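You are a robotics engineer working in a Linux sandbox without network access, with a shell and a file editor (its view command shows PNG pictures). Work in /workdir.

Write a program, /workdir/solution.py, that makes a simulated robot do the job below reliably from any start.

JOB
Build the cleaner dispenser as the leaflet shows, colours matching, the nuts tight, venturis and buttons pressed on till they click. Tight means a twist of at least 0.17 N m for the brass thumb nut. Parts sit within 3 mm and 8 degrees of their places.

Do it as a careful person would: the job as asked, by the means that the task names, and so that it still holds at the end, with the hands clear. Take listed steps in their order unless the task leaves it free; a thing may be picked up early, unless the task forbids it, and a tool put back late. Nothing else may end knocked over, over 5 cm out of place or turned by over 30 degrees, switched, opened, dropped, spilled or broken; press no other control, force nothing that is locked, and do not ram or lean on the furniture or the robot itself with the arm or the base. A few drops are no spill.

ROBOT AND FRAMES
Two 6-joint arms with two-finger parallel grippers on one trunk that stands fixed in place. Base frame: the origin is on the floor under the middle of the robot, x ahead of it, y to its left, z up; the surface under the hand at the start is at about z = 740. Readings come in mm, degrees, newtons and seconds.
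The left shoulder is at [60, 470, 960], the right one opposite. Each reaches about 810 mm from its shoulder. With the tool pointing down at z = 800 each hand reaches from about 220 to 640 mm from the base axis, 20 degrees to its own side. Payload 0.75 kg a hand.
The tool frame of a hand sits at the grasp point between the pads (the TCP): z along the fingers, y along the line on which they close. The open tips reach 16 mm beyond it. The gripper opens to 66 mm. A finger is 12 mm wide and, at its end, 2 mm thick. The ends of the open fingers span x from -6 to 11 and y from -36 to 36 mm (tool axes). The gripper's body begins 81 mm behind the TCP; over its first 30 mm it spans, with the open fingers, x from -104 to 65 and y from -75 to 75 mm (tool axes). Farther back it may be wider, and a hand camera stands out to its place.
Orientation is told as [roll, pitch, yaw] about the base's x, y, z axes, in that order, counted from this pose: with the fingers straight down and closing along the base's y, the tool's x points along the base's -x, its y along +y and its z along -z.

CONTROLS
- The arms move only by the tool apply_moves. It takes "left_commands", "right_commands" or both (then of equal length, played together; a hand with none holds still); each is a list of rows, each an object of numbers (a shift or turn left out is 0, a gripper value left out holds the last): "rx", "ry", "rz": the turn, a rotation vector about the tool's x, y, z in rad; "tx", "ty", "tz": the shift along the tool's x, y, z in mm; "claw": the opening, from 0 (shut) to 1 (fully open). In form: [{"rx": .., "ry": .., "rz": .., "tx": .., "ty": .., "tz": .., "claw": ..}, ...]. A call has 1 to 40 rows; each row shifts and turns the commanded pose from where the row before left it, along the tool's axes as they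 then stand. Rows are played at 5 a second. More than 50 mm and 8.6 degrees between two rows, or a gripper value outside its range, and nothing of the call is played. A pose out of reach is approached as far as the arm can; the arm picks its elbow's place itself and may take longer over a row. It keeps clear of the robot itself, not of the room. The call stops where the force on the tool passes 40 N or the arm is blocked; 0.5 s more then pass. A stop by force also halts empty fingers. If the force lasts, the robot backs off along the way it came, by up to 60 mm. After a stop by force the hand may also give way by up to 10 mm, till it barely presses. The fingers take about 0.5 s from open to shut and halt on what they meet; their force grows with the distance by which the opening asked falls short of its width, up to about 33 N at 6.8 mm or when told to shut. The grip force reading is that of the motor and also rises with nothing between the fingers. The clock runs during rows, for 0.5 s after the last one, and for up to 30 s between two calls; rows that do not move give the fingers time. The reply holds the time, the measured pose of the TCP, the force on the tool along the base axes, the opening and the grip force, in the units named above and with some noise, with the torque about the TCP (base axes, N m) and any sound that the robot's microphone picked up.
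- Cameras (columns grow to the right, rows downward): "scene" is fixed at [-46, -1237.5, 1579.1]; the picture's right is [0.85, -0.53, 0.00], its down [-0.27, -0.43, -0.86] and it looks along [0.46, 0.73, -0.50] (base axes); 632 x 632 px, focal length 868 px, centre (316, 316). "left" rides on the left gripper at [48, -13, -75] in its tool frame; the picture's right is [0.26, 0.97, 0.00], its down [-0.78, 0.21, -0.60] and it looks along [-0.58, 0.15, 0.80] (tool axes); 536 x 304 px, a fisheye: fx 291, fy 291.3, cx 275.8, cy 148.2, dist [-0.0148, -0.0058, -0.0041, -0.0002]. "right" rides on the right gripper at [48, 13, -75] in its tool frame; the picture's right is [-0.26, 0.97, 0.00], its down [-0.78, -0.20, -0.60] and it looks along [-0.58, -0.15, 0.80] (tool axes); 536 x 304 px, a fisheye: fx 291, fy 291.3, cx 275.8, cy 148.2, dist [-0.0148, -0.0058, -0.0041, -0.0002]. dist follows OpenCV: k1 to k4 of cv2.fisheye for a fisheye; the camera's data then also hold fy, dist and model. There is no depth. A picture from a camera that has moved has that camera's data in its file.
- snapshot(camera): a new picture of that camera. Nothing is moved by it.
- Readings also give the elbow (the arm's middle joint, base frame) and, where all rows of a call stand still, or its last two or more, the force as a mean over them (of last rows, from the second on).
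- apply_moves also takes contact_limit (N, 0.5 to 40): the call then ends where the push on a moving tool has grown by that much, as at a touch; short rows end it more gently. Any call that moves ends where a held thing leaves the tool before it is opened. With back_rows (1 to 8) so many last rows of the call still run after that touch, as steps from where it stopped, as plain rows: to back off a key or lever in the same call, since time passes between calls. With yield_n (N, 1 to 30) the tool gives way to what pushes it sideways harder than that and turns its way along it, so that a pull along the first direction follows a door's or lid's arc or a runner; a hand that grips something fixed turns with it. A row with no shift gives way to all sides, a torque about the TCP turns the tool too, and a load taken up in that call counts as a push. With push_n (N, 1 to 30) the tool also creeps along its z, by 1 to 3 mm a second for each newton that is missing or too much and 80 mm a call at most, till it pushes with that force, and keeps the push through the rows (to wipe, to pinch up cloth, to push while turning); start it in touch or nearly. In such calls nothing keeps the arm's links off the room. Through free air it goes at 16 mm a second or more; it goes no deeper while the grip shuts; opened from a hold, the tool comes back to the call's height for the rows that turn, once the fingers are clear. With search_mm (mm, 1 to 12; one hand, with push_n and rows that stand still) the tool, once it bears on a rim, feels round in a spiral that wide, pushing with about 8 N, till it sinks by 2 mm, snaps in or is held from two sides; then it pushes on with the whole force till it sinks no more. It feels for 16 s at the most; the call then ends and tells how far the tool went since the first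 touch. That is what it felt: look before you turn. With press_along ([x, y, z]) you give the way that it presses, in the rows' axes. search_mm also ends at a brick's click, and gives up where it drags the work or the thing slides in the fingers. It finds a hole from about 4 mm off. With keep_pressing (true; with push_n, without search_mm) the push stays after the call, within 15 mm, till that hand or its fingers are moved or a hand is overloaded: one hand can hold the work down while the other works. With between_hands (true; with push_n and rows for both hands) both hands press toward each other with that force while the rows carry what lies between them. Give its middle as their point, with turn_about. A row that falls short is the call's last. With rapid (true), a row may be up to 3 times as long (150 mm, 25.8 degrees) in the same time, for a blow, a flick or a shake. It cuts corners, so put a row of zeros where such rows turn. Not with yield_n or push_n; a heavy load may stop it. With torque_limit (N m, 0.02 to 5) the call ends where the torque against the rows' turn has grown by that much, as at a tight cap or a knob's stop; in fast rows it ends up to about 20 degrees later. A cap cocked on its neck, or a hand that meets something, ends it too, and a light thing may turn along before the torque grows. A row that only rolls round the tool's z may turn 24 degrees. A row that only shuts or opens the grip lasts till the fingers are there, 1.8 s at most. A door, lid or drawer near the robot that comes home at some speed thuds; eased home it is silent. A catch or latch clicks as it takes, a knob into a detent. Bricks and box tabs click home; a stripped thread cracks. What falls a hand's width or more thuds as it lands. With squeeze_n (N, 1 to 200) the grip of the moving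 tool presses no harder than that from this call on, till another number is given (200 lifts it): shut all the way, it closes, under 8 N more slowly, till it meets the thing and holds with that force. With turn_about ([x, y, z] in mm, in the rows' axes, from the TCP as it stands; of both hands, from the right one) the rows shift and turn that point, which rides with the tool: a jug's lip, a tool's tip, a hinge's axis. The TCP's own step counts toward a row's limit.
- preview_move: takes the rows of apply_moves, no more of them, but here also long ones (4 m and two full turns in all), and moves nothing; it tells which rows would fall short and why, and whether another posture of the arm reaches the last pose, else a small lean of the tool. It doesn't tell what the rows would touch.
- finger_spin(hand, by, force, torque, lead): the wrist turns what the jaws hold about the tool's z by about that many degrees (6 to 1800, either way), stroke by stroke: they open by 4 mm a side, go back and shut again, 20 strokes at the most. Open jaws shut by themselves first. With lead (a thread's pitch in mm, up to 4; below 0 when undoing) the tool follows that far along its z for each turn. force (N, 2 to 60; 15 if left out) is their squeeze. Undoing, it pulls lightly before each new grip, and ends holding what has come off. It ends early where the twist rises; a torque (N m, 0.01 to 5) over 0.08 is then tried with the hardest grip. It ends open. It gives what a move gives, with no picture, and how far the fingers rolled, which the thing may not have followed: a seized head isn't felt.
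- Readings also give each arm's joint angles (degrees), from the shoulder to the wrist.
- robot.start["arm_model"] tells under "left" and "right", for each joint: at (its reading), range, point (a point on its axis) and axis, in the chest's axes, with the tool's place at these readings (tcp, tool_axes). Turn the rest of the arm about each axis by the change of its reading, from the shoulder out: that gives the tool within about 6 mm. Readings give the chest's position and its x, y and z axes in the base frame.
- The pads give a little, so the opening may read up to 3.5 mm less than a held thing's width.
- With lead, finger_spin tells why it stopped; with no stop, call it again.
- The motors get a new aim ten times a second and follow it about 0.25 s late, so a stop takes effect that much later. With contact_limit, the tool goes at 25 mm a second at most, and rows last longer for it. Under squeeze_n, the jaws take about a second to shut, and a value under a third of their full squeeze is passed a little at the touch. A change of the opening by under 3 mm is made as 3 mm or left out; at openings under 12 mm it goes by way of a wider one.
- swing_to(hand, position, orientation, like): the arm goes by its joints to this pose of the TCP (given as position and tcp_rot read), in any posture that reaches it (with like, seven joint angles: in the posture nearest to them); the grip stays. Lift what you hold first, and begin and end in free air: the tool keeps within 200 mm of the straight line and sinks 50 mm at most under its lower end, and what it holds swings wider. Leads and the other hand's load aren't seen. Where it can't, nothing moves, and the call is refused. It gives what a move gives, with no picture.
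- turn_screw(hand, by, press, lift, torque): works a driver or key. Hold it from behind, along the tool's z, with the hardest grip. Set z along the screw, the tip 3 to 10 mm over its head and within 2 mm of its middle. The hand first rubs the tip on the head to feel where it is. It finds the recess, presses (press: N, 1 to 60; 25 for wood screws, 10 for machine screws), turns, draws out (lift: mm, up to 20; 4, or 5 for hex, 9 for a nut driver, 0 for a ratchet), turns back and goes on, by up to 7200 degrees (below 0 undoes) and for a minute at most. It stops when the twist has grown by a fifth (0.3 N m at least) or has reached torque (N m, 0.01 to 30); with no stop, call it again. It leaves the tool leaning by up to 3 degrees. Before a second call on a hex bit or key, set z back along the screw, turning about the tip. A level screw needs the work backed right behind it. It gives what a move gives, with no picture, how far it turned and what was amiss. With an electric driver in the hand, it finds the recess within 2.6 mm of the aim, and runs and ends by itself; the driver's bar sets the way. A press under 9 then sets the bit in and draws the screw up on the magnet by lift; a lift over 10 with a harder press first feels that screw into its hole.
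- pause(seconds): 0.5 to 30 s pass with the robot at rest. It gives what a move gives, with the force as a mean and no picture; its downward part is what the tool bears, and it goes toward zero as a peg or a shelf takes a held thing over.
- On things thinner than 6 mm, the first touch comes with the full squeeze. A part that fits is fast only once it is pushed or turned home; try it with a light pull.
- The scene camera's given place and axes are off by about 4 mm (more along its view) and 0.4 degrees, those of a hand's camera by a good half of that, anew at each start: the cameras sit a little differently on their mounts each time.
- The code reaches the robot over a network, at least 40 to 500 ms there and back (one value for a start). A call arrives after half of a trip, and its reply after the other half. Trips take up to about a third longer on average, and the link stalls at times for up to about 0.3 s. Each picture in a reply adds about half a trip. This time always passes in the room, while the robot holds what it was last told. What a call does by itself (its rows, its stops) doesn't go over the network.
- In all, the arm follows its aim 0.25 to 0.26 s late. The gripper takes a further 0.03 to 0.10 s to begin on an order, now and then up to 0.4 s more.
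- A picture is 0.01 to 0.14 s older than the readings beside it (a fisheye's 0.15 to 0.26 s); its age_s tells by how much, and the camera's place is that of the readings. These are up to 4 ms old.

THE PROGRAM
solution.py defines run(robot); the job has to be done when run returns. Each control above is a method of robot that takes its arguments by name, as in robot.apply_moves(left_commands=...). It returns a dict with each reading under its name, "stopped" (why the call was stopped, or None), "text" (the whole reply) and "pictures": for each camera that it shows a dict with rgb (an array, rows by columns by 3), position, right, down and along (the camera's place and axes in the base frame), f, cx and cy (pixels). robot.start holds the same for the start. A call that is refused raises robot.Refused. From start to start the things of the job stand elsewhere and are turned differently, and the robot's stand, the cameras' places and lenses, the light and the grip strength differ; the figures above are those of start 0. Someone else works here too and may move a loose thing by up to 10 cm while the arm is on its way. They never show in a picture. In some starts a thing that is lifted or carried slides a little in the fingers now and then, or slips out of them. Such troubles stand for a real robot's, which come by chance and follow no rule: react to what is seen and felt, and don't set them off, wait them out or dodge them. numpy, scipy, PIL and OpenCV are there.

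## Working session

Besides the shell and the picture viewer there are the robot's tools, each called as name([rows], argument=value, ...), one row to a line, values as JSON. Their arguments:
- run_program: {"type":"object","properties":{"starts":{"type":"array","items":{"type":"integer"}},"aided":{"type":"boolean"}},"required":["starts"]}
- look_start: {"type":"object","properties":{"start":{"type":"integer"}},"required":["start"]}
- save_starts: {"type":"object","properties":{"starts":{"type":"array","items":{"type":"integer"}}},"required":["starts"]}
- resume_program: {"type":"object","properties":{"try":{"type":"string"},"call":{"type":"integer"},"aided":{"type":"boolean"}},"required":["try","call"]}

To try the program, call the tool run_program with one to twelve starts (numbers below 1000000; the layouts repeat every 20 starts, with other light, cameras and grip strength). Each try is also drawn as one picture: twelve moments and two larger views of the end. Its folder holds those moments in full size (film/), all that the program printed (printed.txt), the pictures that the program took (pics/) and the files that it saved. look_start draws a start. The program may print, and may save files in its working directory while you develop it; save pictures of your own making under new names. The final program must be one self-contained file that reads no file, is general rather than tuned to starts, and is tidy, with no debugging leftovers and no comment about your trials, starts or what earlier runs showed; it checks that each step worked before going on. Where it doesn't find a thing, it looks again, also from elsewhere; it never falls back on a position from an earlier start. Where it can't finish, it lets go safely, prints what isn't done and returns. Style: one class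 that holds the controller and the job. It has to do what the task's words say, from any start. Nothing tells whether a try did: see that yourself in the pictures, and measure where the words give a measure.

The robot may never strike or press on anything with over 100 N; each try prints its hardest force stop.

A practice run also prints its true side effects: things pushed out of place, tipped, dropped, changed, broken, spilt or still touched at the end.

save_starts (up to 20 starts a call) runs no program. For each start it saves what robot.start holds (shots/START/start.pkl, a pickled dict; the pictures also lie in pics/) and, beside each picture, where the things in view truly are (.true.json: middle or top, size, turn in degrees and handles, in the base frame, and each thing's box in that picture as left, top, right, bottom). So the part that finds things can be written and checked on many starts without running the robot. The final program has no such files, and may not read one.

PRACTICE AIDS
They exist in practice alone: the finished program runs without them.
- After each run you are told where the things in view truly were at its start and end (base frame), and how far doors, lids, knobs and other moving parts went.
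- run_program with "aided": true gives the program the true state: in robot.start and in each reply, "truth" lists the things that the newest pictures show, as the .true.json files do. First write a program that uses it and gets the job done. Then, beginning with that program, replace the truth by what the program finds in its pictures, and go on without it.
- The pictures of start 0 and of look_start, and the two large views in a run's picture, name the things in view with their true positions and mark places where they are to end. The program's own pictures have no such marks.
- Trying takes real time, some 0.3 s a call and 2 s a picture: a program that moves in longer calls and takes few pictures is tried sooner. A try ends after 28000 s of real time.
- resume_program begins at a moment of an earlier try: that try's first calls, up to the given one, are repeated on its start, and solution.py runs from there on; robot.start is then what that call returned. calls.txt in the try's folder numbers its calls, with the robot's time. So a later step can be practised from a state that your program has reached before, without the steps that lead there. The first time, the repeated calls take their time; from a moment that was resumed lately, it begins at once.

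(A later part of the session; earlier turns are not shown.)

```bash
cd /workdir && cat src/f_sense.py src/g_plan.py
```

```text
    # ------------------------------------------------------------ keeping track

    def known(self):
        return [thing for thing in self.things if thing.frame is not None]

    def place_of(self, thing):
        """The pose of a thing, or of the tool of an arm, in the base frame."""
        if thing is None:
            return np.eye(4)
        return self.tool(thing) if hasattr(thing, "hand") else self.place_of(thing.holder) @ thing.frame

    def slopes_of(self, thing):
        """How a thing or a tool moves in the base frame with each of the unknowns."""
        slopes = np.zeros((6, len(self.doubt)))
        if thing is None:
            return slopes
        own = slopes[:, thing.slot:]
        if hasattr(thing, "hand"):
            _, axes, points = links(thing, thing.angles + thing.offsets)
            own[:, OFFSETS] = np.vstack([np.cross(points, axes).T, axes.T])
            own[:, STAND], own[:, PLAY] = adjoint(shift(*thing.shoulder)), adjoint(self.tool(thing))
            return slopes
        own[:, :6] = adjoint(self.place_of(thing.holder) @ shift(*thing.frame[:3, 3]))
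        return slopes + self.slopes_of(thing.holder)

    def camera(self, arm):
        return self.tool(arm) @ arm.mount

    def put_down(self, thing, holder, frame, spread, about=None):
        """Notes where a thing is on its holder, and how unsure that is (mm and degrees, about a point)."""
        thing.holder, thing.frame = holder, frame
        own = slice(thing.slot, thing.slot + 6)
        lever = adjoint(shift(*(np.zeros(3) if about is None else about - frame[:3, 3])))
        self.doubt[own] = self.doubt[:, own] = 0
        self.doubt[own, own] = lever @ variances(spread) @ lever.T

    def lose(self, thing):
        if thing.frame is not None:
            thing.last, thing.holder, thing.frame = self.place_of(thing)[:3, 3], None, None

    def loosen(self, thing, spread):
        own = slice(thing.slot, thing.slot + 6)
        self.doubt[own, own] += variances(spread)

    def correct(self, change):
        for arm in self.arms:
            own = change[arm.slot:]
            arm.offsets = arm.offsets + own[OFFSETS]
            arm.stand = shift(*arm.shoulder) @ twist_pose(own[STAND]) @ shift(*-arm.shoulder) @ arm.stand
            arm.mount, arm.play = arm.mount @ twist_pose(own[MOUNT]), arm.play @ twist_pose(own[PLAY])
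        for thing in self.known():
            own = change[thing.slot:]
            thing.frame = pose(turn(own[3:6]) @ thing.frame[:3, :3], thing.frame[:3, 3] + own[:3])

    def absorb(self, slopes, prior, result, keep_doubt=False):
        """Takes a fitted outline into the estimate of the arms and the things."""
        shared = self.doubt @ slopes.T
        self.correct(shared @ np.linalg.solve(prior, result.twist))
        if not keep_doubt:
            self.doubt -= shared @ np.linalg.solve(np.eye(6) + result.information @ prior, result.information) @ shared.T
            self.doubt = (self.doubt + self.doubt.T) / 2

    # ------------------------------------------------------------ looking

    def look(self, arm):
        """A picture of the hand's camera, its fingers masked and its colours balanced on the table's."""
        view = make_view(self.call("snapshot", camera=arm.hand)["pictures"][arm.hand])
        view.arm, view.hidden = arm, finger_mask(view, inverse(arm.mount), arm.opening)
        pixels = np.mgrid[8:view.size[0] - 8:12, 8:view.size[1] - 8:12].reshape(2, -1).T.astype(float)
        ground = self.on_level(view, pixels, TABLE)
        bare = is_shown(view, pixels) & (render(view, self.bodies(view), pixels, UP)[1] < 0) & on_table(ground)
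        if bare.sum() > 40:
            arm.balance = np.median(tone(colours_at(view.rgb, pixels[bare])), 0) - tone(np.array(COLOURS["table"]))
        view.balance = arm.balance
        view.paints = paints_in(view)
        return view

    def on_level(self, view, pixels, height):
        """Where the sight lines of pixels meet a level plane."""
        camera = self.camera(view.arm)
        lines = sight_lines(view, pixels) @ camera[:3, :3].T
        return camera[:3, 3] + lines * (camera[2, 3] - height) / np.maximum(-lines[..., 2:], 1e-3)

    def bodies(self, view):
        from_base = inverse(self.camera(view.arm))
        return [(thing.solid, from_base @ self.place_of(thing)) for thing in self.known()]

    def sight_slopes(self, view, thing):
        """How a thing moves before the camera with each of the unknowns."""
        slopes = adjoint(inverse(self.camera(view.arm))) @ (self.slopes_of(thing) - self.slopes_of(view.arm))
        slopes[:, view.arm.slot:][:, MOUNT] -= np.eye(6)
        return slopes

    def match(self, view, thing):
        """Fits a thing's outline in a picture, near where it is thought to be."""
        number = [other is thing for other in self.known()].index(True)
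        bodies, slopes = self.bodies(view), self.sight_slopes(view, thing)
        lever = adjoint(bodies[number][1] @ shift(*thing.solid.middle))
        prior = slopes @ self.doubt @ slopes.T + lever @ variances(PICTURE_NOISE) @ lever.T
        group = [number] + [k for k, other in enumerate(self.known()) if other.holder is thing and other.fitted]
        result = fit(view, bodies, group, self.camera(view.arm)[2, :3], prior)
        if result is None or result.surprise > 40:
            return None
        result.slopes, result.prior = slopes, prior
        result.moved = np.linalg.norm(np.linalg.solve(lever, result.twist) * [1, 1, 1, 200, 200, 200])
        return result

    def measure(self, view, thing, least=0.4, support=9):
        """Learns from a thing's outline in a picture. Gives the fit, or None if it was not seen."""
        for first in (True, False):
            result = self.match(view, thing)
            if result is None or result.quality < least or result.support < support:
                return None
            again = first and result.moved > 6
            self.absorb(result.slopes, result.prior, result, keep_doubt=again)
            if not again:
                return result

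    def remeasure(self, view, thing, spread):
        """Measures a thing that may have shifted by about so much; it is taken to have only where that fits better."""
        stayed, doubt = self.match(view, thing), self.doubt.copy()
        self.loosen(thing, spread)
        shifted = self.match(view, thing)
        if shifted is None or shifted.quality < (1.15 * stayed.quality + 0.02 if stayed else 0.4):
            self.doubt = doubt
        return self.measure(view, thing)

    def measure_fingers(self, view):
        """Learns from the fingers' outline how the camera sits on the hand."""
        arm, hidden = view.arm, view.hidden
        slopes = np.zeros((6, len(self.doubt)))
        slopes[:, arm.slot:][:, MOUNT] = -np.eye(6)
        prior = slopes @ self.doubt @ slopes.T + variances([0.1] * 3 + [0.03] * 3)
        view.hidden = np.zeros_like(hidden)
        result = fit_outline(view, lambda move: finger_edges(view, move @ inverse(arm.mount), arm.opening), prior)
        if result is not None and result.quality > 0.4:
            self.absorb(slopes, prior, result)
        view.hidden = finger_mask(view, inverse(arm.mount), arm.opening)
        return result

    # ------------------------------------------------------------ finding

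    def spot_chassis(self, view):
        """Tries the chassis on each pair of its coloured labels or rings."""
        marks = {colour: [middle for _, middle in blobs_in(view.paints[colour] & ~view.hidden, 15)] for _, colour, _ in CHANNELS}
        from_base, guesses = inverse(self.camera(view.arm)), []
        for (start, first, _), (end, second, _) in combinations(CHANNELS, 2):
            for ends, (row, height) in product(product(marks[first], marks[second]), ((LABEL_ROW, PLATE_TOP), (VALVE_ROW, VALVE_TOP))):
                a, b = self.on_level(view, np.array(ends), TABLE + height)
                if abs(np.linalg.norm(b - a) / (end - start) - 1) < 0.2 and on_table(a):
                    frame = standing(*(a + b)[:2] / 2, heading(b - a)) @ shift(-(start + end) / 2, -row, 0)
                    mask = (silhouette(view, self.chassis.solid, from_base @ frame) > 0) & ~view.hidden
                    guesses.append(((mask & view.paints["steel"]).sum() / (mask.sum() + 1000), frame))
        before = self.chassis.frame, self.doubt.copy()
        for _, frame in sorted(guesses, key=lambda guess: -guess[0])[:3]:
            self.put_down(self.chassis, None, frame, [15, 15, 0.1, 0.05, 0.05, 5])
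            if self.measure(view, self.chassis, 0.55, 80):
                return True
        self.chassis.frame, self.doubt = before
        return False

    def find_chassis(self, arm):
        """Finds the chassis afresh, looking first where it last was."""
        near = (530, 0, TABLE) if self.chassis.frame is None else carry(self.chassis.frame, [0, -20, 0])
        for point, angles in [(near, (0, 0, 0)), (near, (10, 30, 0)), (near, (10, -30, 0))] + list(self.survey_spots(arm)):
            view = self.look_at(arm, point, 320, *angles)
            self.measure_fingers(view)
            if self.spot_chassis(view):
                return
        raise RuntimeError("the chassis is not to be seen")

    def covered(self, view, things, paint=None):
        from_base = inverse(self.camera(view.arm))
        return sum((silhouette(view, thing.solid, from_base @ self.place_of(thing), paint) for thing in things),
                   np.zeros(view.hidden.shape)) > 0

    def is_near(self, view, frame):
        return np.linalg.norm((frame - self.camera(view.arm))[:3, 3]) < 430

    def share_in_sight(self, view, thing, frame):
        return is_shown(view, project(view, carry(inverse(self.camera(view.arm)) @ frame, thing.solid.skin)), 0).mean()

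    def lay_on_blob(self, view, thing, rest, blob, middle, unsure):
        """The pose in which a resting thing's silhouette best fills a patch of its colour, and how well (0 to 1)."""
        from_base = inverse(self.camera(view.arm))
        centre = carry(rest, thing.solid.middle)

        def lay(pixel, yaw):
            frame = standing(*self.on_level(view, pixel, TABLE + centre[2])[:2], yaw) @ shift(-centre[0], -centre[1], 0) @ rest
            return frame, silhouette(view, thing.solid, from_base @ frame)

        frame, mask = lay(middle, 45)
        if not (0.3 < blob.sum() / (mask.sum() + 1) < 3 and on_table(frame[:3, 3]) and self.is_near(view, frame)):
            return None, 0.0
        evidence = np.where(blob, 1, np.where(unsure, 0, -1)).astype(np.float32)
        period = 180 if thing.kind in ("cover", "rack") else 360
        yaws = [0] if thing.kind in ROUND_KINDS and abs(rest[2, 2]) > 0.5 else np.arange(0, period, period / 24)
        for step in (period / 72, period / 216, 0):
            tries = [best_overlap(evidence, lay(middle, yaw)[1]) + (yaw,) for yaw in yaws]
            move, _, yaw = max(tries, key=lambda one: one[1])
            middle, yaws = middle + move, [yaw] if len(yaws) == 1 else yaw + step * np.arange(-1, 2)
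        frame, mask = lay(middle, yaw)
        shown = (mask > 0) & (blob | ~unsure)
        whole = min(1.0, self.share_in_sight(view, thing, frame) / 0.8, shown.sum() / (0.6 * mask.sum() + 1))
        return frame, whole * (shown & blob).sum() / (shown | blob).sum()

    def spot_parts(self, view, tumbled):
        """Looks for the missing things in the patches of their colours that nothing known accounts for."""
        for colour in dict.fromkeys(thing.colour for thing in self.things[1:] if thing.frame is None):
            paint, known = paint_of(colour), self.known()
            taken = view.hidden | grown(self.covered(view, known, paint), 3)
            unsure = taken | self.covered(view, known) | sum(view.paints[name] for name in HUES if name != paint).astype(bool)
            rivals = {thing.kind: thing for thing in self.things[1:]
                      if thing.colour == colour or paint_of(thing.colour) == paint != "plain"}.values()
            brink = grown(np.pad(view.hidden[1:-1, 1:-1], 1, constant_values=True), 2)
            for blob, middle in blobs_in(view.paints[colour] & ~taken, 40):
                guesses = [self.lay_on_blob(view, thing, shift(0, 0, 3 * (thing.kind == "tip")), blob, middle, unsure) + (thing,)
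                           for thing in rivals if thing.kind not in ROUND_KINDS or not (blob & brink).any()]
                if tumbled and all(overlap < 0.8 for _, overlap, _ in guesses):
                    guesses += [self.lay_on_blob(view, thing, rest, blob, middle, unsure) + (thing,)
                                for _, _, thing in guesses for rest in TUMBLED.get(thing.kind, [])]
                guesses = [(self.outline_quality(view, thing, frame) * overlap * (1.15 if frame[2, 2] > 0.5 else 1), frame, thing)
                           for frame, overlap, thing in guesses if overlap > 0.55]
                if guesses:
                    _, frame, like = max(guesses, key=lambda guess: guess[0])
                    self.adopt(view, like.kind, paint, frame)

    def outline_quality(self, view, thing, frame):
        seen = inverse(self.camera(view.arm)) @ frame
        lever = adjoint(inverse(self.camera(view.arm)) @ shift(*carry(frame, thing.solid.middle)))
        prior = lever @ variances(table_spread(thing, frame)) @ lever.T
        result = fit(view, [(thing.solid, seen)] + self.bodies(view), [0], self.camera(view.arm)[2, :3], prior)
        return result.quality if result else 0.0

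    def adopt(self, view, kind, paint, frame):
        """Takes what was seen for a missing thing of its kind; the rack is known by the tips in it."""
        if kind == "rack":
            around = grown(silhouette(view, self.rack.solid, inverse(self.camera(view.arm)) @ frame), 4)
            if not any((view.paints[tip] & around).sum() > 20 for _, _, tip in CHANNELS):
                return
        for thing in self.things:
            if thing.frame is None and thing.kind == kind and paint_of(thing.colour) == paint:
                self.put_down(thing, None, frame, table_spread(thing, frame), carry(frame, thing.solid.middle))
                if not self.measure(view, thing, 0.5):
                    thing.frame = None
                return

    def share_shown(self, view, thing):
        """The share of a thing's place in a picture that has its colour; not a number if too little of it is in sight."""
        others = [other for other in self.known() if other is not thing and other is not thing.holder and other.kind != "rack"]
        due = self.covered(view, [thing])
        free = due & ~view.hidden & ~self.covered(view, others)
        return view.paints[thing.colour][free].mean() if free.sum() > max(50, 0.4 * due.sum()) else np.nan

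    def review(self, view, *measured, needed=False):
        """Forgets the loose things that are gone, measures the given ones and looks for those that are missing."""
        for thing in self.known():
            if thing.holder is None and thing is not self.chassis and self.is_near(view, thing.frame):
                if self.share_in_sight(view, thing, thing.frame) > 0.7 and self.share_shown(view, thing) < 0.2:
                    self.lose(thing)
        for thing in measured:
            if thing.frame is not None and not self.measure(view, thing) and needed:
                self.lose(thing)
        self.spot_parts(view, self.upset)

    def look_at(self, arm, point, distance, *angles):
        self.travel(arm, viewpoint(arm, np.asarray(point, float), distance, *angles), None if arm.held else FULL_OPENING)
        return self.look(arm)

    def survey_spots(self, arm):
        """Points of an arm's side of the table to look at, and how to turn the hand; later rounds look from elsewhere."""
        spots = [(420, 170), (580, 200), (640, 330), (470, 330)] if arm.side > 0 else [(400, -270), (560, -270), (640, -420), (480, -440)]
        for angles in ((0, 0, 0), (15, 35, 0), (15, -35, 0)):
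            for x, y in spots + [(330, 0), (520, 0), (280, 250 * arm.side)] * any(angles):
                yield (x, y, TABLE), angles

    def calibrate(self, arm, views):
        """Learns from the chassis and the fingers how an arm and its camera truly stand."""
        self.take_turn(arm)
        for distance, tilt, swerve, spin in views:
            view = self.look_at(arm, carry(self.chassis.frame, 20 * UP), distance, tilt, swerve * arm.side, spin)
            self.measure_fingers(view)
            if not self.measure(view, self.chassis, 0.5, 60) and not self.spot_chassis(view):
                self.find_chassis(arm)

    def survey(self, arm, wanted, at_least=0):
        """Looks over an arm's side of the table till the wanted things are found."""
        for number, (point, angles) in enumerate(self.survey_spots(arm)):
            if number >= at_least and all(thing.frame is not None for thing in wanted):
                return
            self.upset |= number > 10
            self.review(self.look_at(arm, point, 280, *angles), *[thing for thing in self.known() if thing.holder is None])
    # ------------------------------------------------------------ planning

    def obstacles(self, without=()):
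        return [obstacle(thing.solid, self.place_of(thing)) for thing in self.known()
                if not hasattr(thing.holder, "hand") and not any(thing is other for other in without)]

    def gaps(self, tool, opening, obstacles, load=None):
        """How near the hand, with its load, comes to the table and to each obstacle."""
        gaps, from_base = [lowest_point(tool, opening) - TABLE], inverse(tool)
        for points, middle, extent in obstacles:
            if np.linalg.norm(middle - tool[:3, 3]) < extent + 170:
                points = carry(from_base, points)
                gaps.append(hand_gap(points, opening))
                if load is not None:
                    gaps.append(box_gap(carry(inverse(load.frame), points), load.solid))
        return np.array(gaps)

    def pose_cost(self, arm, tool, width, obstacles):
        """How awkward and how tight a pose is for gripping or letting go."""
        cost = strain(arm, tool)
        if cost < np.inf:
            gaps = self.gaps(tool, room_for(width), obstacles)
            cost += np.inf if gaps.min() < 0.4 else (np.maximum(6 - gaps, 0) ** 2).sum() / 5
        return cost

    def best_release(self, arm, thing, frame, goal, width, obstacles):
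        """The cost and the turn with which a thing, held like this, is best put in a place."""
        return min(((self.pose_cost(arm, place @ inverse(frame), width, obstacles), place) for place in alike(thing, goal)),
                   key=lambda option: option[0])

    def choose_grasp(self, arm, thing, goal, suits=None, without=(), here=None):
        """The best grasp for taking a thing to a goal, or None."""
        here = self.place_of(thing) if here is None else here
        later = self.obstacles([thing, *without])
        now, releases, best = later + [obstacle(thing.solid, here)], {}, None
        for number, grasp in enumerate(grasps_of(thing.kind, here)):
            if suits and not suits(arm, thing, grasp):
                continue
            if strain(arm, here @ grasp.frame) + grasp.cost >= (best.cost if best else np.inf):
                continue
            key = grasp.tilt if thing.kind in ROUND_KINDS else number
            if key not in releases:
                releases[key] = self.best_release(arm, thing, inverse(grasp.frame), goal, grasp.width, later)[0]
            grasp.cost += releases[key] + self.pose_cost(arm, here @ grasp.frame, grasp.width, now)
            if grasp.cost < (best.cost if best else np.inf):
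                best = grasp
        return best

    def choose_roll(self, arm, thing, here):
        """The best grasp for rolling a tumbled part toward upright where it lies, with the pose that it ends in; or None."""
        later = self.obstacles([thing])
        now, best = later + [obstacle(thing.solid, here)], None
        for grasp in cross_grasps(thing.kind, here):
            axes = turn((here @ grasp.frame)[:3, 1] * np.radians(ROLL) * np.sign(grasp.tilt)) @ here[:3, :3]
            grasp.end = resting(thing.solid, axes, grasp.point, carry(here, grasp.point))
            grasp.cost = self.pose_cost(arm, grasp.end @ grasp.frame, grasp.width, later)
            if grasp.cost < np.inf and grasp.end[2, 2] > here[2, 2] + 0.5:
                grasp.cost += self.pose_cost(arm, here @ grasp.frame, grasp.width, now)
                if grasp.cost < (best.cost if best else np.inf):
                    best = grasp
        return best

    def free_places(self, thing, rest, avoid=()):
        """Handy poses on the table for a thing that rests like this, clear of the others and of some points; the best first."""
        turns = [about_z(-90)] if is_upright(rest) else [about_z(degrees) @ rest[:3, :3] for degrees in range(0, 360, 30)]
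        poses = [resting(thing.solid, axes, thing.solid.middle, np.zeros(2)) for axes in turns]
        outline = np.vstack([carry(frame, thing.solid.skin) for frame in poses])[::7 * len(poses), :2]
        points = np.vstack([points for points, _, _ in self.obstacles([thing])] + [np.reshape(avoid, (-1, 3))])
        spots = np.mgrid[290:640:15, -600:420:15].reshape(2, -1).T
        room = cKDTree(points[:, :2]).query(spots[:, None] + outline, distance_upper_bound=60)[0].min(1)
        away = np.linalg.norm(spots - self.arm_for(thing).shoulder[:2], axis=1)
        cost = np.linalg.norm(spots - self.place_of(thing)[:2, 3], axis=1) / 6 - np.minimum(room, 45)
        cost[(room < 18) | (away < 380) | (away > REACH - 20)] = np.inf
        while cost.min() < np.inf:
            spot = spots[cost.argmin()]
            cost[np.linalg.norm(spots - spot, axis=1) < 40] = np.inf
            yield from (shift(*spot, 0) @ frame for frame in poses)
```

```bash
cd /workdir && cat src/h_handle.py src/i_job.py
```

```text
    # ------------------------------------------------------------ handling

    def insist(self, stopped):
        if stopped:
            raise RuntimeError(stopped)

    def persist(self, step, *arguments):
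        """Does a step, taking it up again after each setback, and keeping farther from the arms' limits where they were met."""
        margin = 0.0
        for tries_left in range(7, -1, -1):
            self.left.margin = self.right.margin = margin
            try:
                return step(*arguments)
            except RuntimeError as setback:
                print(f"setback: {setback}")
                margin += 5 * ("out of reach" in str(setback))
                self.recover()
                if not tries_left:
                    raise

    def recover(self):
        """Notes what has slipped from the fingers and lifts the hands off the work."""
        self.call("pause", seconds=0.5)
        for arm in self.arms:
            if arm.held and arm.opening < 3:
                self.lose(arm.held)
                arm.held, self.upset = None, True
            tool = self.tool(arm)
            if tool[2, 3] < TABLE + 110:
                self.glide(arm, shift(0, 0, 25) @ tool, step=15)

    def travel(self, arm, goal, opening=None):
        """Goes up, across and down to a pose, only as high as the things on the way ask for."""
        start, obstacles, load = self.tool(arm), self.obstacles(), arm.held
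        width = max(arm.opening, opening or 0)
        angles = self.angles_for(arm, goal, upright_angles(arm, goal))
        corners = [start, goal]
        if abs(angles[5] - arm.angles[5]) > np.radians(120):
            corners.insert(1, links(arm, (angles + arm.angles) / 2 + arm.offsets)[0])
        for level in range(25, 130, 20) if load else (115,):
            raised_corners = []
            for tool in corners:
                low = min(lowest_point(tool, width), carry(tool @ load.frame, load.solid.skin)[:, 2].min() if load else np.inf)
                raised_corners.append(shift(0, 0, max(0.0, TABLE + level - low)) @ tool)
            path = [tool for ends in zip(raised_corners, raised_corners[1:]) for tool in between(*ends, 15, 6)]
            if all(self.gaps(tool, width, obstacles, load).min() > 14 for tool in path):
                break
        waypoints = [tool for tool in raised_corners if not any(np.allclose(tool, end) for end in (start, goal))]
        self.insist(self.glide(arm, *waypoints, goal, rest=2, opening=opening))

    def approach(self, arm, goal, at, opening=None):
        """Travels to a pose in free air, and learns there how the joints lag."""
        self.travel(arm, self.lead_in(arm, goal, at), opening)
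        self.insist(self.settle(arm, goal, learning=0.85))

    def park(self, arm):
        self.travel(arm, arm.parked, FULL_OPENING)

    def arm_for(self, thing):
        return self.left if thing.kind in LEFT_HAND_KINDS else self.right

    def take_turn(self, arm):
        """Sends the other arm out of the way."""
        other = self.arms[arm is self.left]
        if np.linalg.norm(self.miss(other, other.parked, PAD)) > 40:
            self.park(other)

    def seek(self, thing):
        """Looks for a missing thing around where it last was, and then all over the table."""
        arm = self.arm_for(thing) if thing.last is None else self.arms[bool(thing.last[1] < 0)]
        for distance, angles in ((230, (0, 0, 0)), (320, (10, 30, 0)), (320, (10, -30, 0))):
            if thing.frame is None and thing.last is not None:
                self.take_turn(arm)
                self.review(self.look_at(arm, np.r_[thing.last[:2], TABLE], distance, *angles))
        for looker in (arm, self.arms[arm is self.left]):
            if thing.frame is None:
                self.take_turn(looker)
                self.survey(looker, [thing])
        if thing.frame is None:
            for other in self.known():
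                if other.holder is None and paint_of(other.colour) == paint_of(thing.colour) != "plain":
                    self.lose(other)
            raise RuntimeError(f"a {thing.kind} is not to be found")

    def pick(self, arm, thing, grasp):
        """Takes a thing after a last look at it."""
        expected = self.place_of(thing)
        self.approach(arm, hover_over(expected @ grasp.frame), PAD, room_for(grasp.width))
        self.loosen(thing, table_spread(thing, expected) * np.array([0.5, 0.5, 0, 0.5, 0.5, 0.4]))
        self.review(self.look(arm), thing, needed=True)
        if thing.frame is None or np.linalg.norm(pose_twist(inverse(expected) @ self.place_of(thing)) * [1, 1, 1, 50, 50, 50]) > 12:
            raise RuntimeError(f"the {thing.kind} is not where it was")
        self.align(arm, self.place_of(thing) @ grasp.frame, PAD, 1.5)
        frame = inverse(self.tool(arm)) @ self.place_of(thing)
        self.set_fingers(arm, 0)
        if not -4.5 < arm.opening - grasp.width < 2:
            self.set_fingers(arm, room_for(grasp.width))
            self.lose(thing)
            raise RuntimeError(f"the fingers did not close on the {thing.kind}")
        point = carry(frame, grasp.point)
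        across = frame[:3, :3] @ grasp.frame[:3, 1] if grasp.flat else unit([0, 1, 0] - frame[1, 2] * frame[:3, 2])
        axes = turn(np.cross(across, [0, 1, 0])) @ frame[:3, :3]
        arm.held, arm.grasp = thing, grasp
        spin = 2.5 if thing.kind not in ROUND_KINDS and not grasp.flat else 0.4
        self.put_down(thing, arm, pose(axes, point * [1, 0, 1] - axes @ grasp.point), [0.8, 0.25, 0.8, spin, 2, spin], point)

    def let_go(self, arm, holder, frame, spread):
        """Opens the fingers, notes where the thing should now be and lifts the hand off it."""
        thing, arm.held = arm.held, None
        self.put_down(thing, holder, frame, spread, carry(frame, thing.solid.middle))
        self.set_fingers(arm, room_for(arm.grasp.width))
        self.lift_off(arm)

    def lift_off(self, arm):
        tool = self.tool(arm)
        self.glide(arm, shift(0, 0, 12) @ tool, hover_over(tool), step=15, rest=2)

    def inspect(self, arm):
        """Looks at how the held thing sits, which may have slid."""
        view = self.look(arm)
        seen = self.remeasure(view, arm.held, [3, 0.3, 3, 1, 8, 1 if arm.grasp.flat else 6])
        return view, seen or self.remeasure(view, arm.held, [6, 0.5, 6, 3, 20, 10])

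    def set_down(self, arm, place):
        """Puts the held thing on the table."""
        thing = arm.held
        place = self.best_release(arm, thing, thing.frame, place, arm.grasp.width, self.obstacles())[1]
        self.travel(arm, shift(0, 0, 22) @ place @ inverse(thing.frame))
        self.inspect(arm)
        goal = shift(0, 0, -0.5) @ place @ inverse(thing.frame)
        self.insist(self.glide(arm, self.lead_in(arm, goal, PAD)))
        self.settle(arm, goal)
        frame = levelled(self.place_of(thing))
        self.let_go(arm, None, frame, table_spread(thing, frame))
        if place[2, 2] < 0.999:
            self.lose(thing)
        else:
            self.review(self.look(arm), thing)

    def lay_down(self, arm):
        """Frees a hand of what it holds."""
        thing, obstacles = arm.held, self.obstacles()
        self.take_turn(arm)
        for rest in (np.eye(4), self.place_of(thing)):
            for place in self.free_places(thing, rest):
                if self.best_release(arm, thing, thing.frame, place, arm.grasp.width, obstacles)[0] < np.inf:
                    return self.set_down(arm, place)
        raise RuntimeError(f"no place for the {thing.kind}")

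    def shift_part(self, arm, thing, grasp, place):
        self.take_turn(arm)
        self.pick(arm, thing, grasp)
        self.set_down(arm, place)

    def move_aside(self, thing, avoid=(), handy=lambda place: True):
        """Sets a thing on a free place, clear of some points; if it is hemmed in, its nearest neighbour instead."""
        here, usual = self.place_of(thing), self.arm_for(thing)
        for arm in (usual, self.arms[usual is self.left]):
            for place in islice(filter(handy, self.free_places(thing, here, avoid)), 15):
                grasp = self.choose_grasp(arm, thing, place)
                if grasp:
                    return self.shift_part(arm, thing, grasp, place)
        raise RuntimeError(f"no way to move the {thing.kind}")

    def make_handy(self, thing, goal):
        """Brings a part that can't be taken to its goal as it lies one step nearer to that."""
        arm, here = self.arm_for(thing), self.place_of(thing)
        if is_upright(here):
            return self.move_aside(thing)
        if thing.kind == "tip":
            return self.move_aside(thing, handy=lambda place: self.choose_grasp(arm, thing, goal, suits_fitting, here=place))
        grasp = self.choose_roll(arm, thing, here)
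        if grasp:
            return self.shift_part(arm, thing, grasp, grasp.end)
        self.move_aside(thing, handy=lambda place: self.choose_roll(arm, thing, place))
    # ------------------------------------------------------------ making room

    def loose_parts(self):
        return [thing for thing in self.known() if thing.holder is None and thing.kind not in ("chassis", "rack")]

    def in_the_way(self, zone, margin, mover):
        tree = cKDTree(zone)
        return [thing for thing in self.loose_parts()
                if thing is not mover and tree.query(carry(thing.frame, thing.solid.skin))[0].min() < margin]

    def clear_way(self, zone, margin, mover):
        """Puts aside whatever stands near the points that a thing, or a hand, is to pass."""
        for arm in self.arms:
            if arm.held:
                self.lay_down(arm)
        for _ in self.things:
            for thing in self.things:
                if thing is not self.rack:
                    self.seek(thing)
            blockers = self.in_the_way(zone, margin, mover)
            if not blockers:
                return
            self.move_aside(min(blockers, key=lambda blocker: blocker.frame[0, 3]), zone)
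        raise RuntimeError(f"no room for the {mover.kind}")

    def draw_chassis_near(self):
        """Drags the chassis by its two posts, stretch by stretch, to where both arms reach it from above."""
        chassis, goal = self.chassis, standing(*BUILD_PLACE, -90)
        for attempt in range(6):
            way = slide_between(chassis.frame, goal)
            if way < 5 + 2 * attempt:
                return
            stop = partway(chassis.frame, goal, 1 / np.ceil(way / LONGEST_DRAG))
            grasps = [self.choose_grasp(arm, chassis, stop, suits_dragging, self.loose_parts()) for arm in self.arms]
            self.insist(None in grasps and "no way to take the chassis")
            hands = np.vstack([carry(grasp.frame, HAND_SKIN) for grasp in grasps])
            self.clear_way(np.vstack([swept(chassis.solid.skin, chassis.frame, goal),
                                      swept(hands[hands[:, 2] < 85], chassis.frame, stop)]), 16, chassis)
            self.take_turn(self.left)
            try:
                self.drag_chassis([self.take_post(arm, grasp) for arm, grasp in zip(self.arms, grasps)], stop)
            finally:
                self.release_posts()
        raise RuntimeError("the chassis does not come to its place")

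    def take_post(self, arm, grasp):
        """Grips the chassis by a post. Gives the pose of the tool on the chassis."""
        chassis = self.chassis
        self.approach(arm, shift(0, 0, 15) @ hover_over(chassis.frame @ grasp.frame), PAD, room_for(grasp.width))
        self.insist(not self.remeasure(self.look(arm), chassis, [6, 6, 0, 0, 0, 2]) and "the chassis is not where it was")
        self.align(arm, chassis.frame @ grasp.frame @ shift(-2, 0, 0), PAD, 1.5)
        self.set_fingers(arm, 0)
        self.insist(abs(arm.opening - grasp.width) > 3 and "the fingers did not close on the post")
        return inverse(chassis.frame) @ self.tool(arm)

    def release_posts(self):
        for arm in self.arms:
            self.relax(arm)
            self.set_fingers(arm, max(arm.opening, room_for(POST_WIDTH)))
        for arm in self.arms:
            self.lift_off(arm)
        self.take_turn(self.left)
        self.find_chassis(self.left)

    def drag_chassis(self, grips, goal):
        """Pulls with both hands, harder and harder, till the chassis is at a goal."""
        for force in DRAGGING_FORCES:
            aims = [self.dragging_aims(arm, grip, goal, force) for arm, grip in zip(self.arms, grips)]
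            stopped = self.play_together(aims)
            posts = [carry(self.tool(arm) @ inverse(grip), [x, VALVE_ROW, 0]) for arm, grip, x in zip(self.arms, grips, STUDS)]
            self.chassis.frame = standing(*np.mean(posts, 0)[:2], heading(posts[1] - posts[0])) @ shift(0, -VALVE_ROW, 0)
            if stopped or slide_between(self.chassis.frame, goal) < 4:
                return

    def dragging_aims(self, arm, grip, goal, force):
        way, angles, aims = ((goal - self.chassis.frame) @ grip)[:3, 3], arm.angles, []
        pull = force * way / max(np.linalg.norm(way), 8)
        for share in np.linspace(0, 1, 3 + int(slide_between(self.chassis.frame, goal) / 10))[1:]:
            before, angles = angles, self.angles_for(arm, partway(self.chassis.frame, goal, share) @ grip, angles)
            aims.append(aim_for(arm, angles, sense_of(angles - before), pull))
        return aims

    def draw_cover_near(self):
        """Rakes the cover in with the open fingers till it can be taken from above."""
        arm, cover = self.right, self.cover
        for _ in range(4):
            self.lose(cover)
            self.seek(cover)
            outward = (cover.frame[:3, 3] - arm.shoulder) * [1, 1, 0]
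            if np.linalg.norm(outward) < REACH - 8:
                return self.clear_way(carry(cover.frame, cover.solid.skin), 12, cover)
            across = cover.frame[:3, 1] * np.sign(cover.frame[:3, 1] @ outward)
            pull = np.linalg.norm(outward) - REACH + 20
            self.clear_way(swept(cover.solid.skin, cover.frame, shift(*-pull * across) @ cover.frame), 18, cover)
            self.take_turn(arm)
            self.rake(arm, across, pull)
        raise RuntimeError("the cover does not come within reach")

    def rake(self, arm, across, pull):
        cover = self.cover

        def behind(gap, tilt):
            return pose(leaning(heading(across), tilt), cover.frame[:3, 3] + (cover.solid.high[1] + gap) * across + 7 * UP) @ shift(*-FINGERTIP)

        tilt = min(range(8, 60, 2), key=lambda tilt: strain(arm, behind(24, tilt)))
        touching = 5 + 7 * np.tan(np.radians(tilt + 11))
        self.approach(arm, raised(arm, behind(touching + 8, tilt), 30, FINGERTIP), FINGERTIP, FULL_OPENING)
        self.loosen(cover, [1.5, 1.5, 0, 0, 0, 1])
        self.review(self.look(arm), cover, needed=True)
        if cover.frame is None:
            raise RuntimeError("the cover is not where it was")
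        self.align(arm, behind(touching + 8, tilt), FINGERTIP, 2.5)
        self.glide(arm, behind(touching - pull, tilt), step=10, rest=3)
        tool = self.tool(arm)
        cover.frame = shift(*across * (across @ (tool - behind(touching, tilt))[:3, 3])) @ cover.frame
        self.glide(arm, shift(*8 * across + 25 * UP) @ tool, step=10)

    def get_ready(self):
        for arm in self.arms:
            self.relax(arm)
            self.park(arm)
        self.find_chassis(self.left)
        for arm in self.arms:
            self.calibrate(arm, CALIBRATION_VIEWS)
            self.survey(arm, [thing for thing in self.things if self.arm_for(thing) is arm], 3)
```

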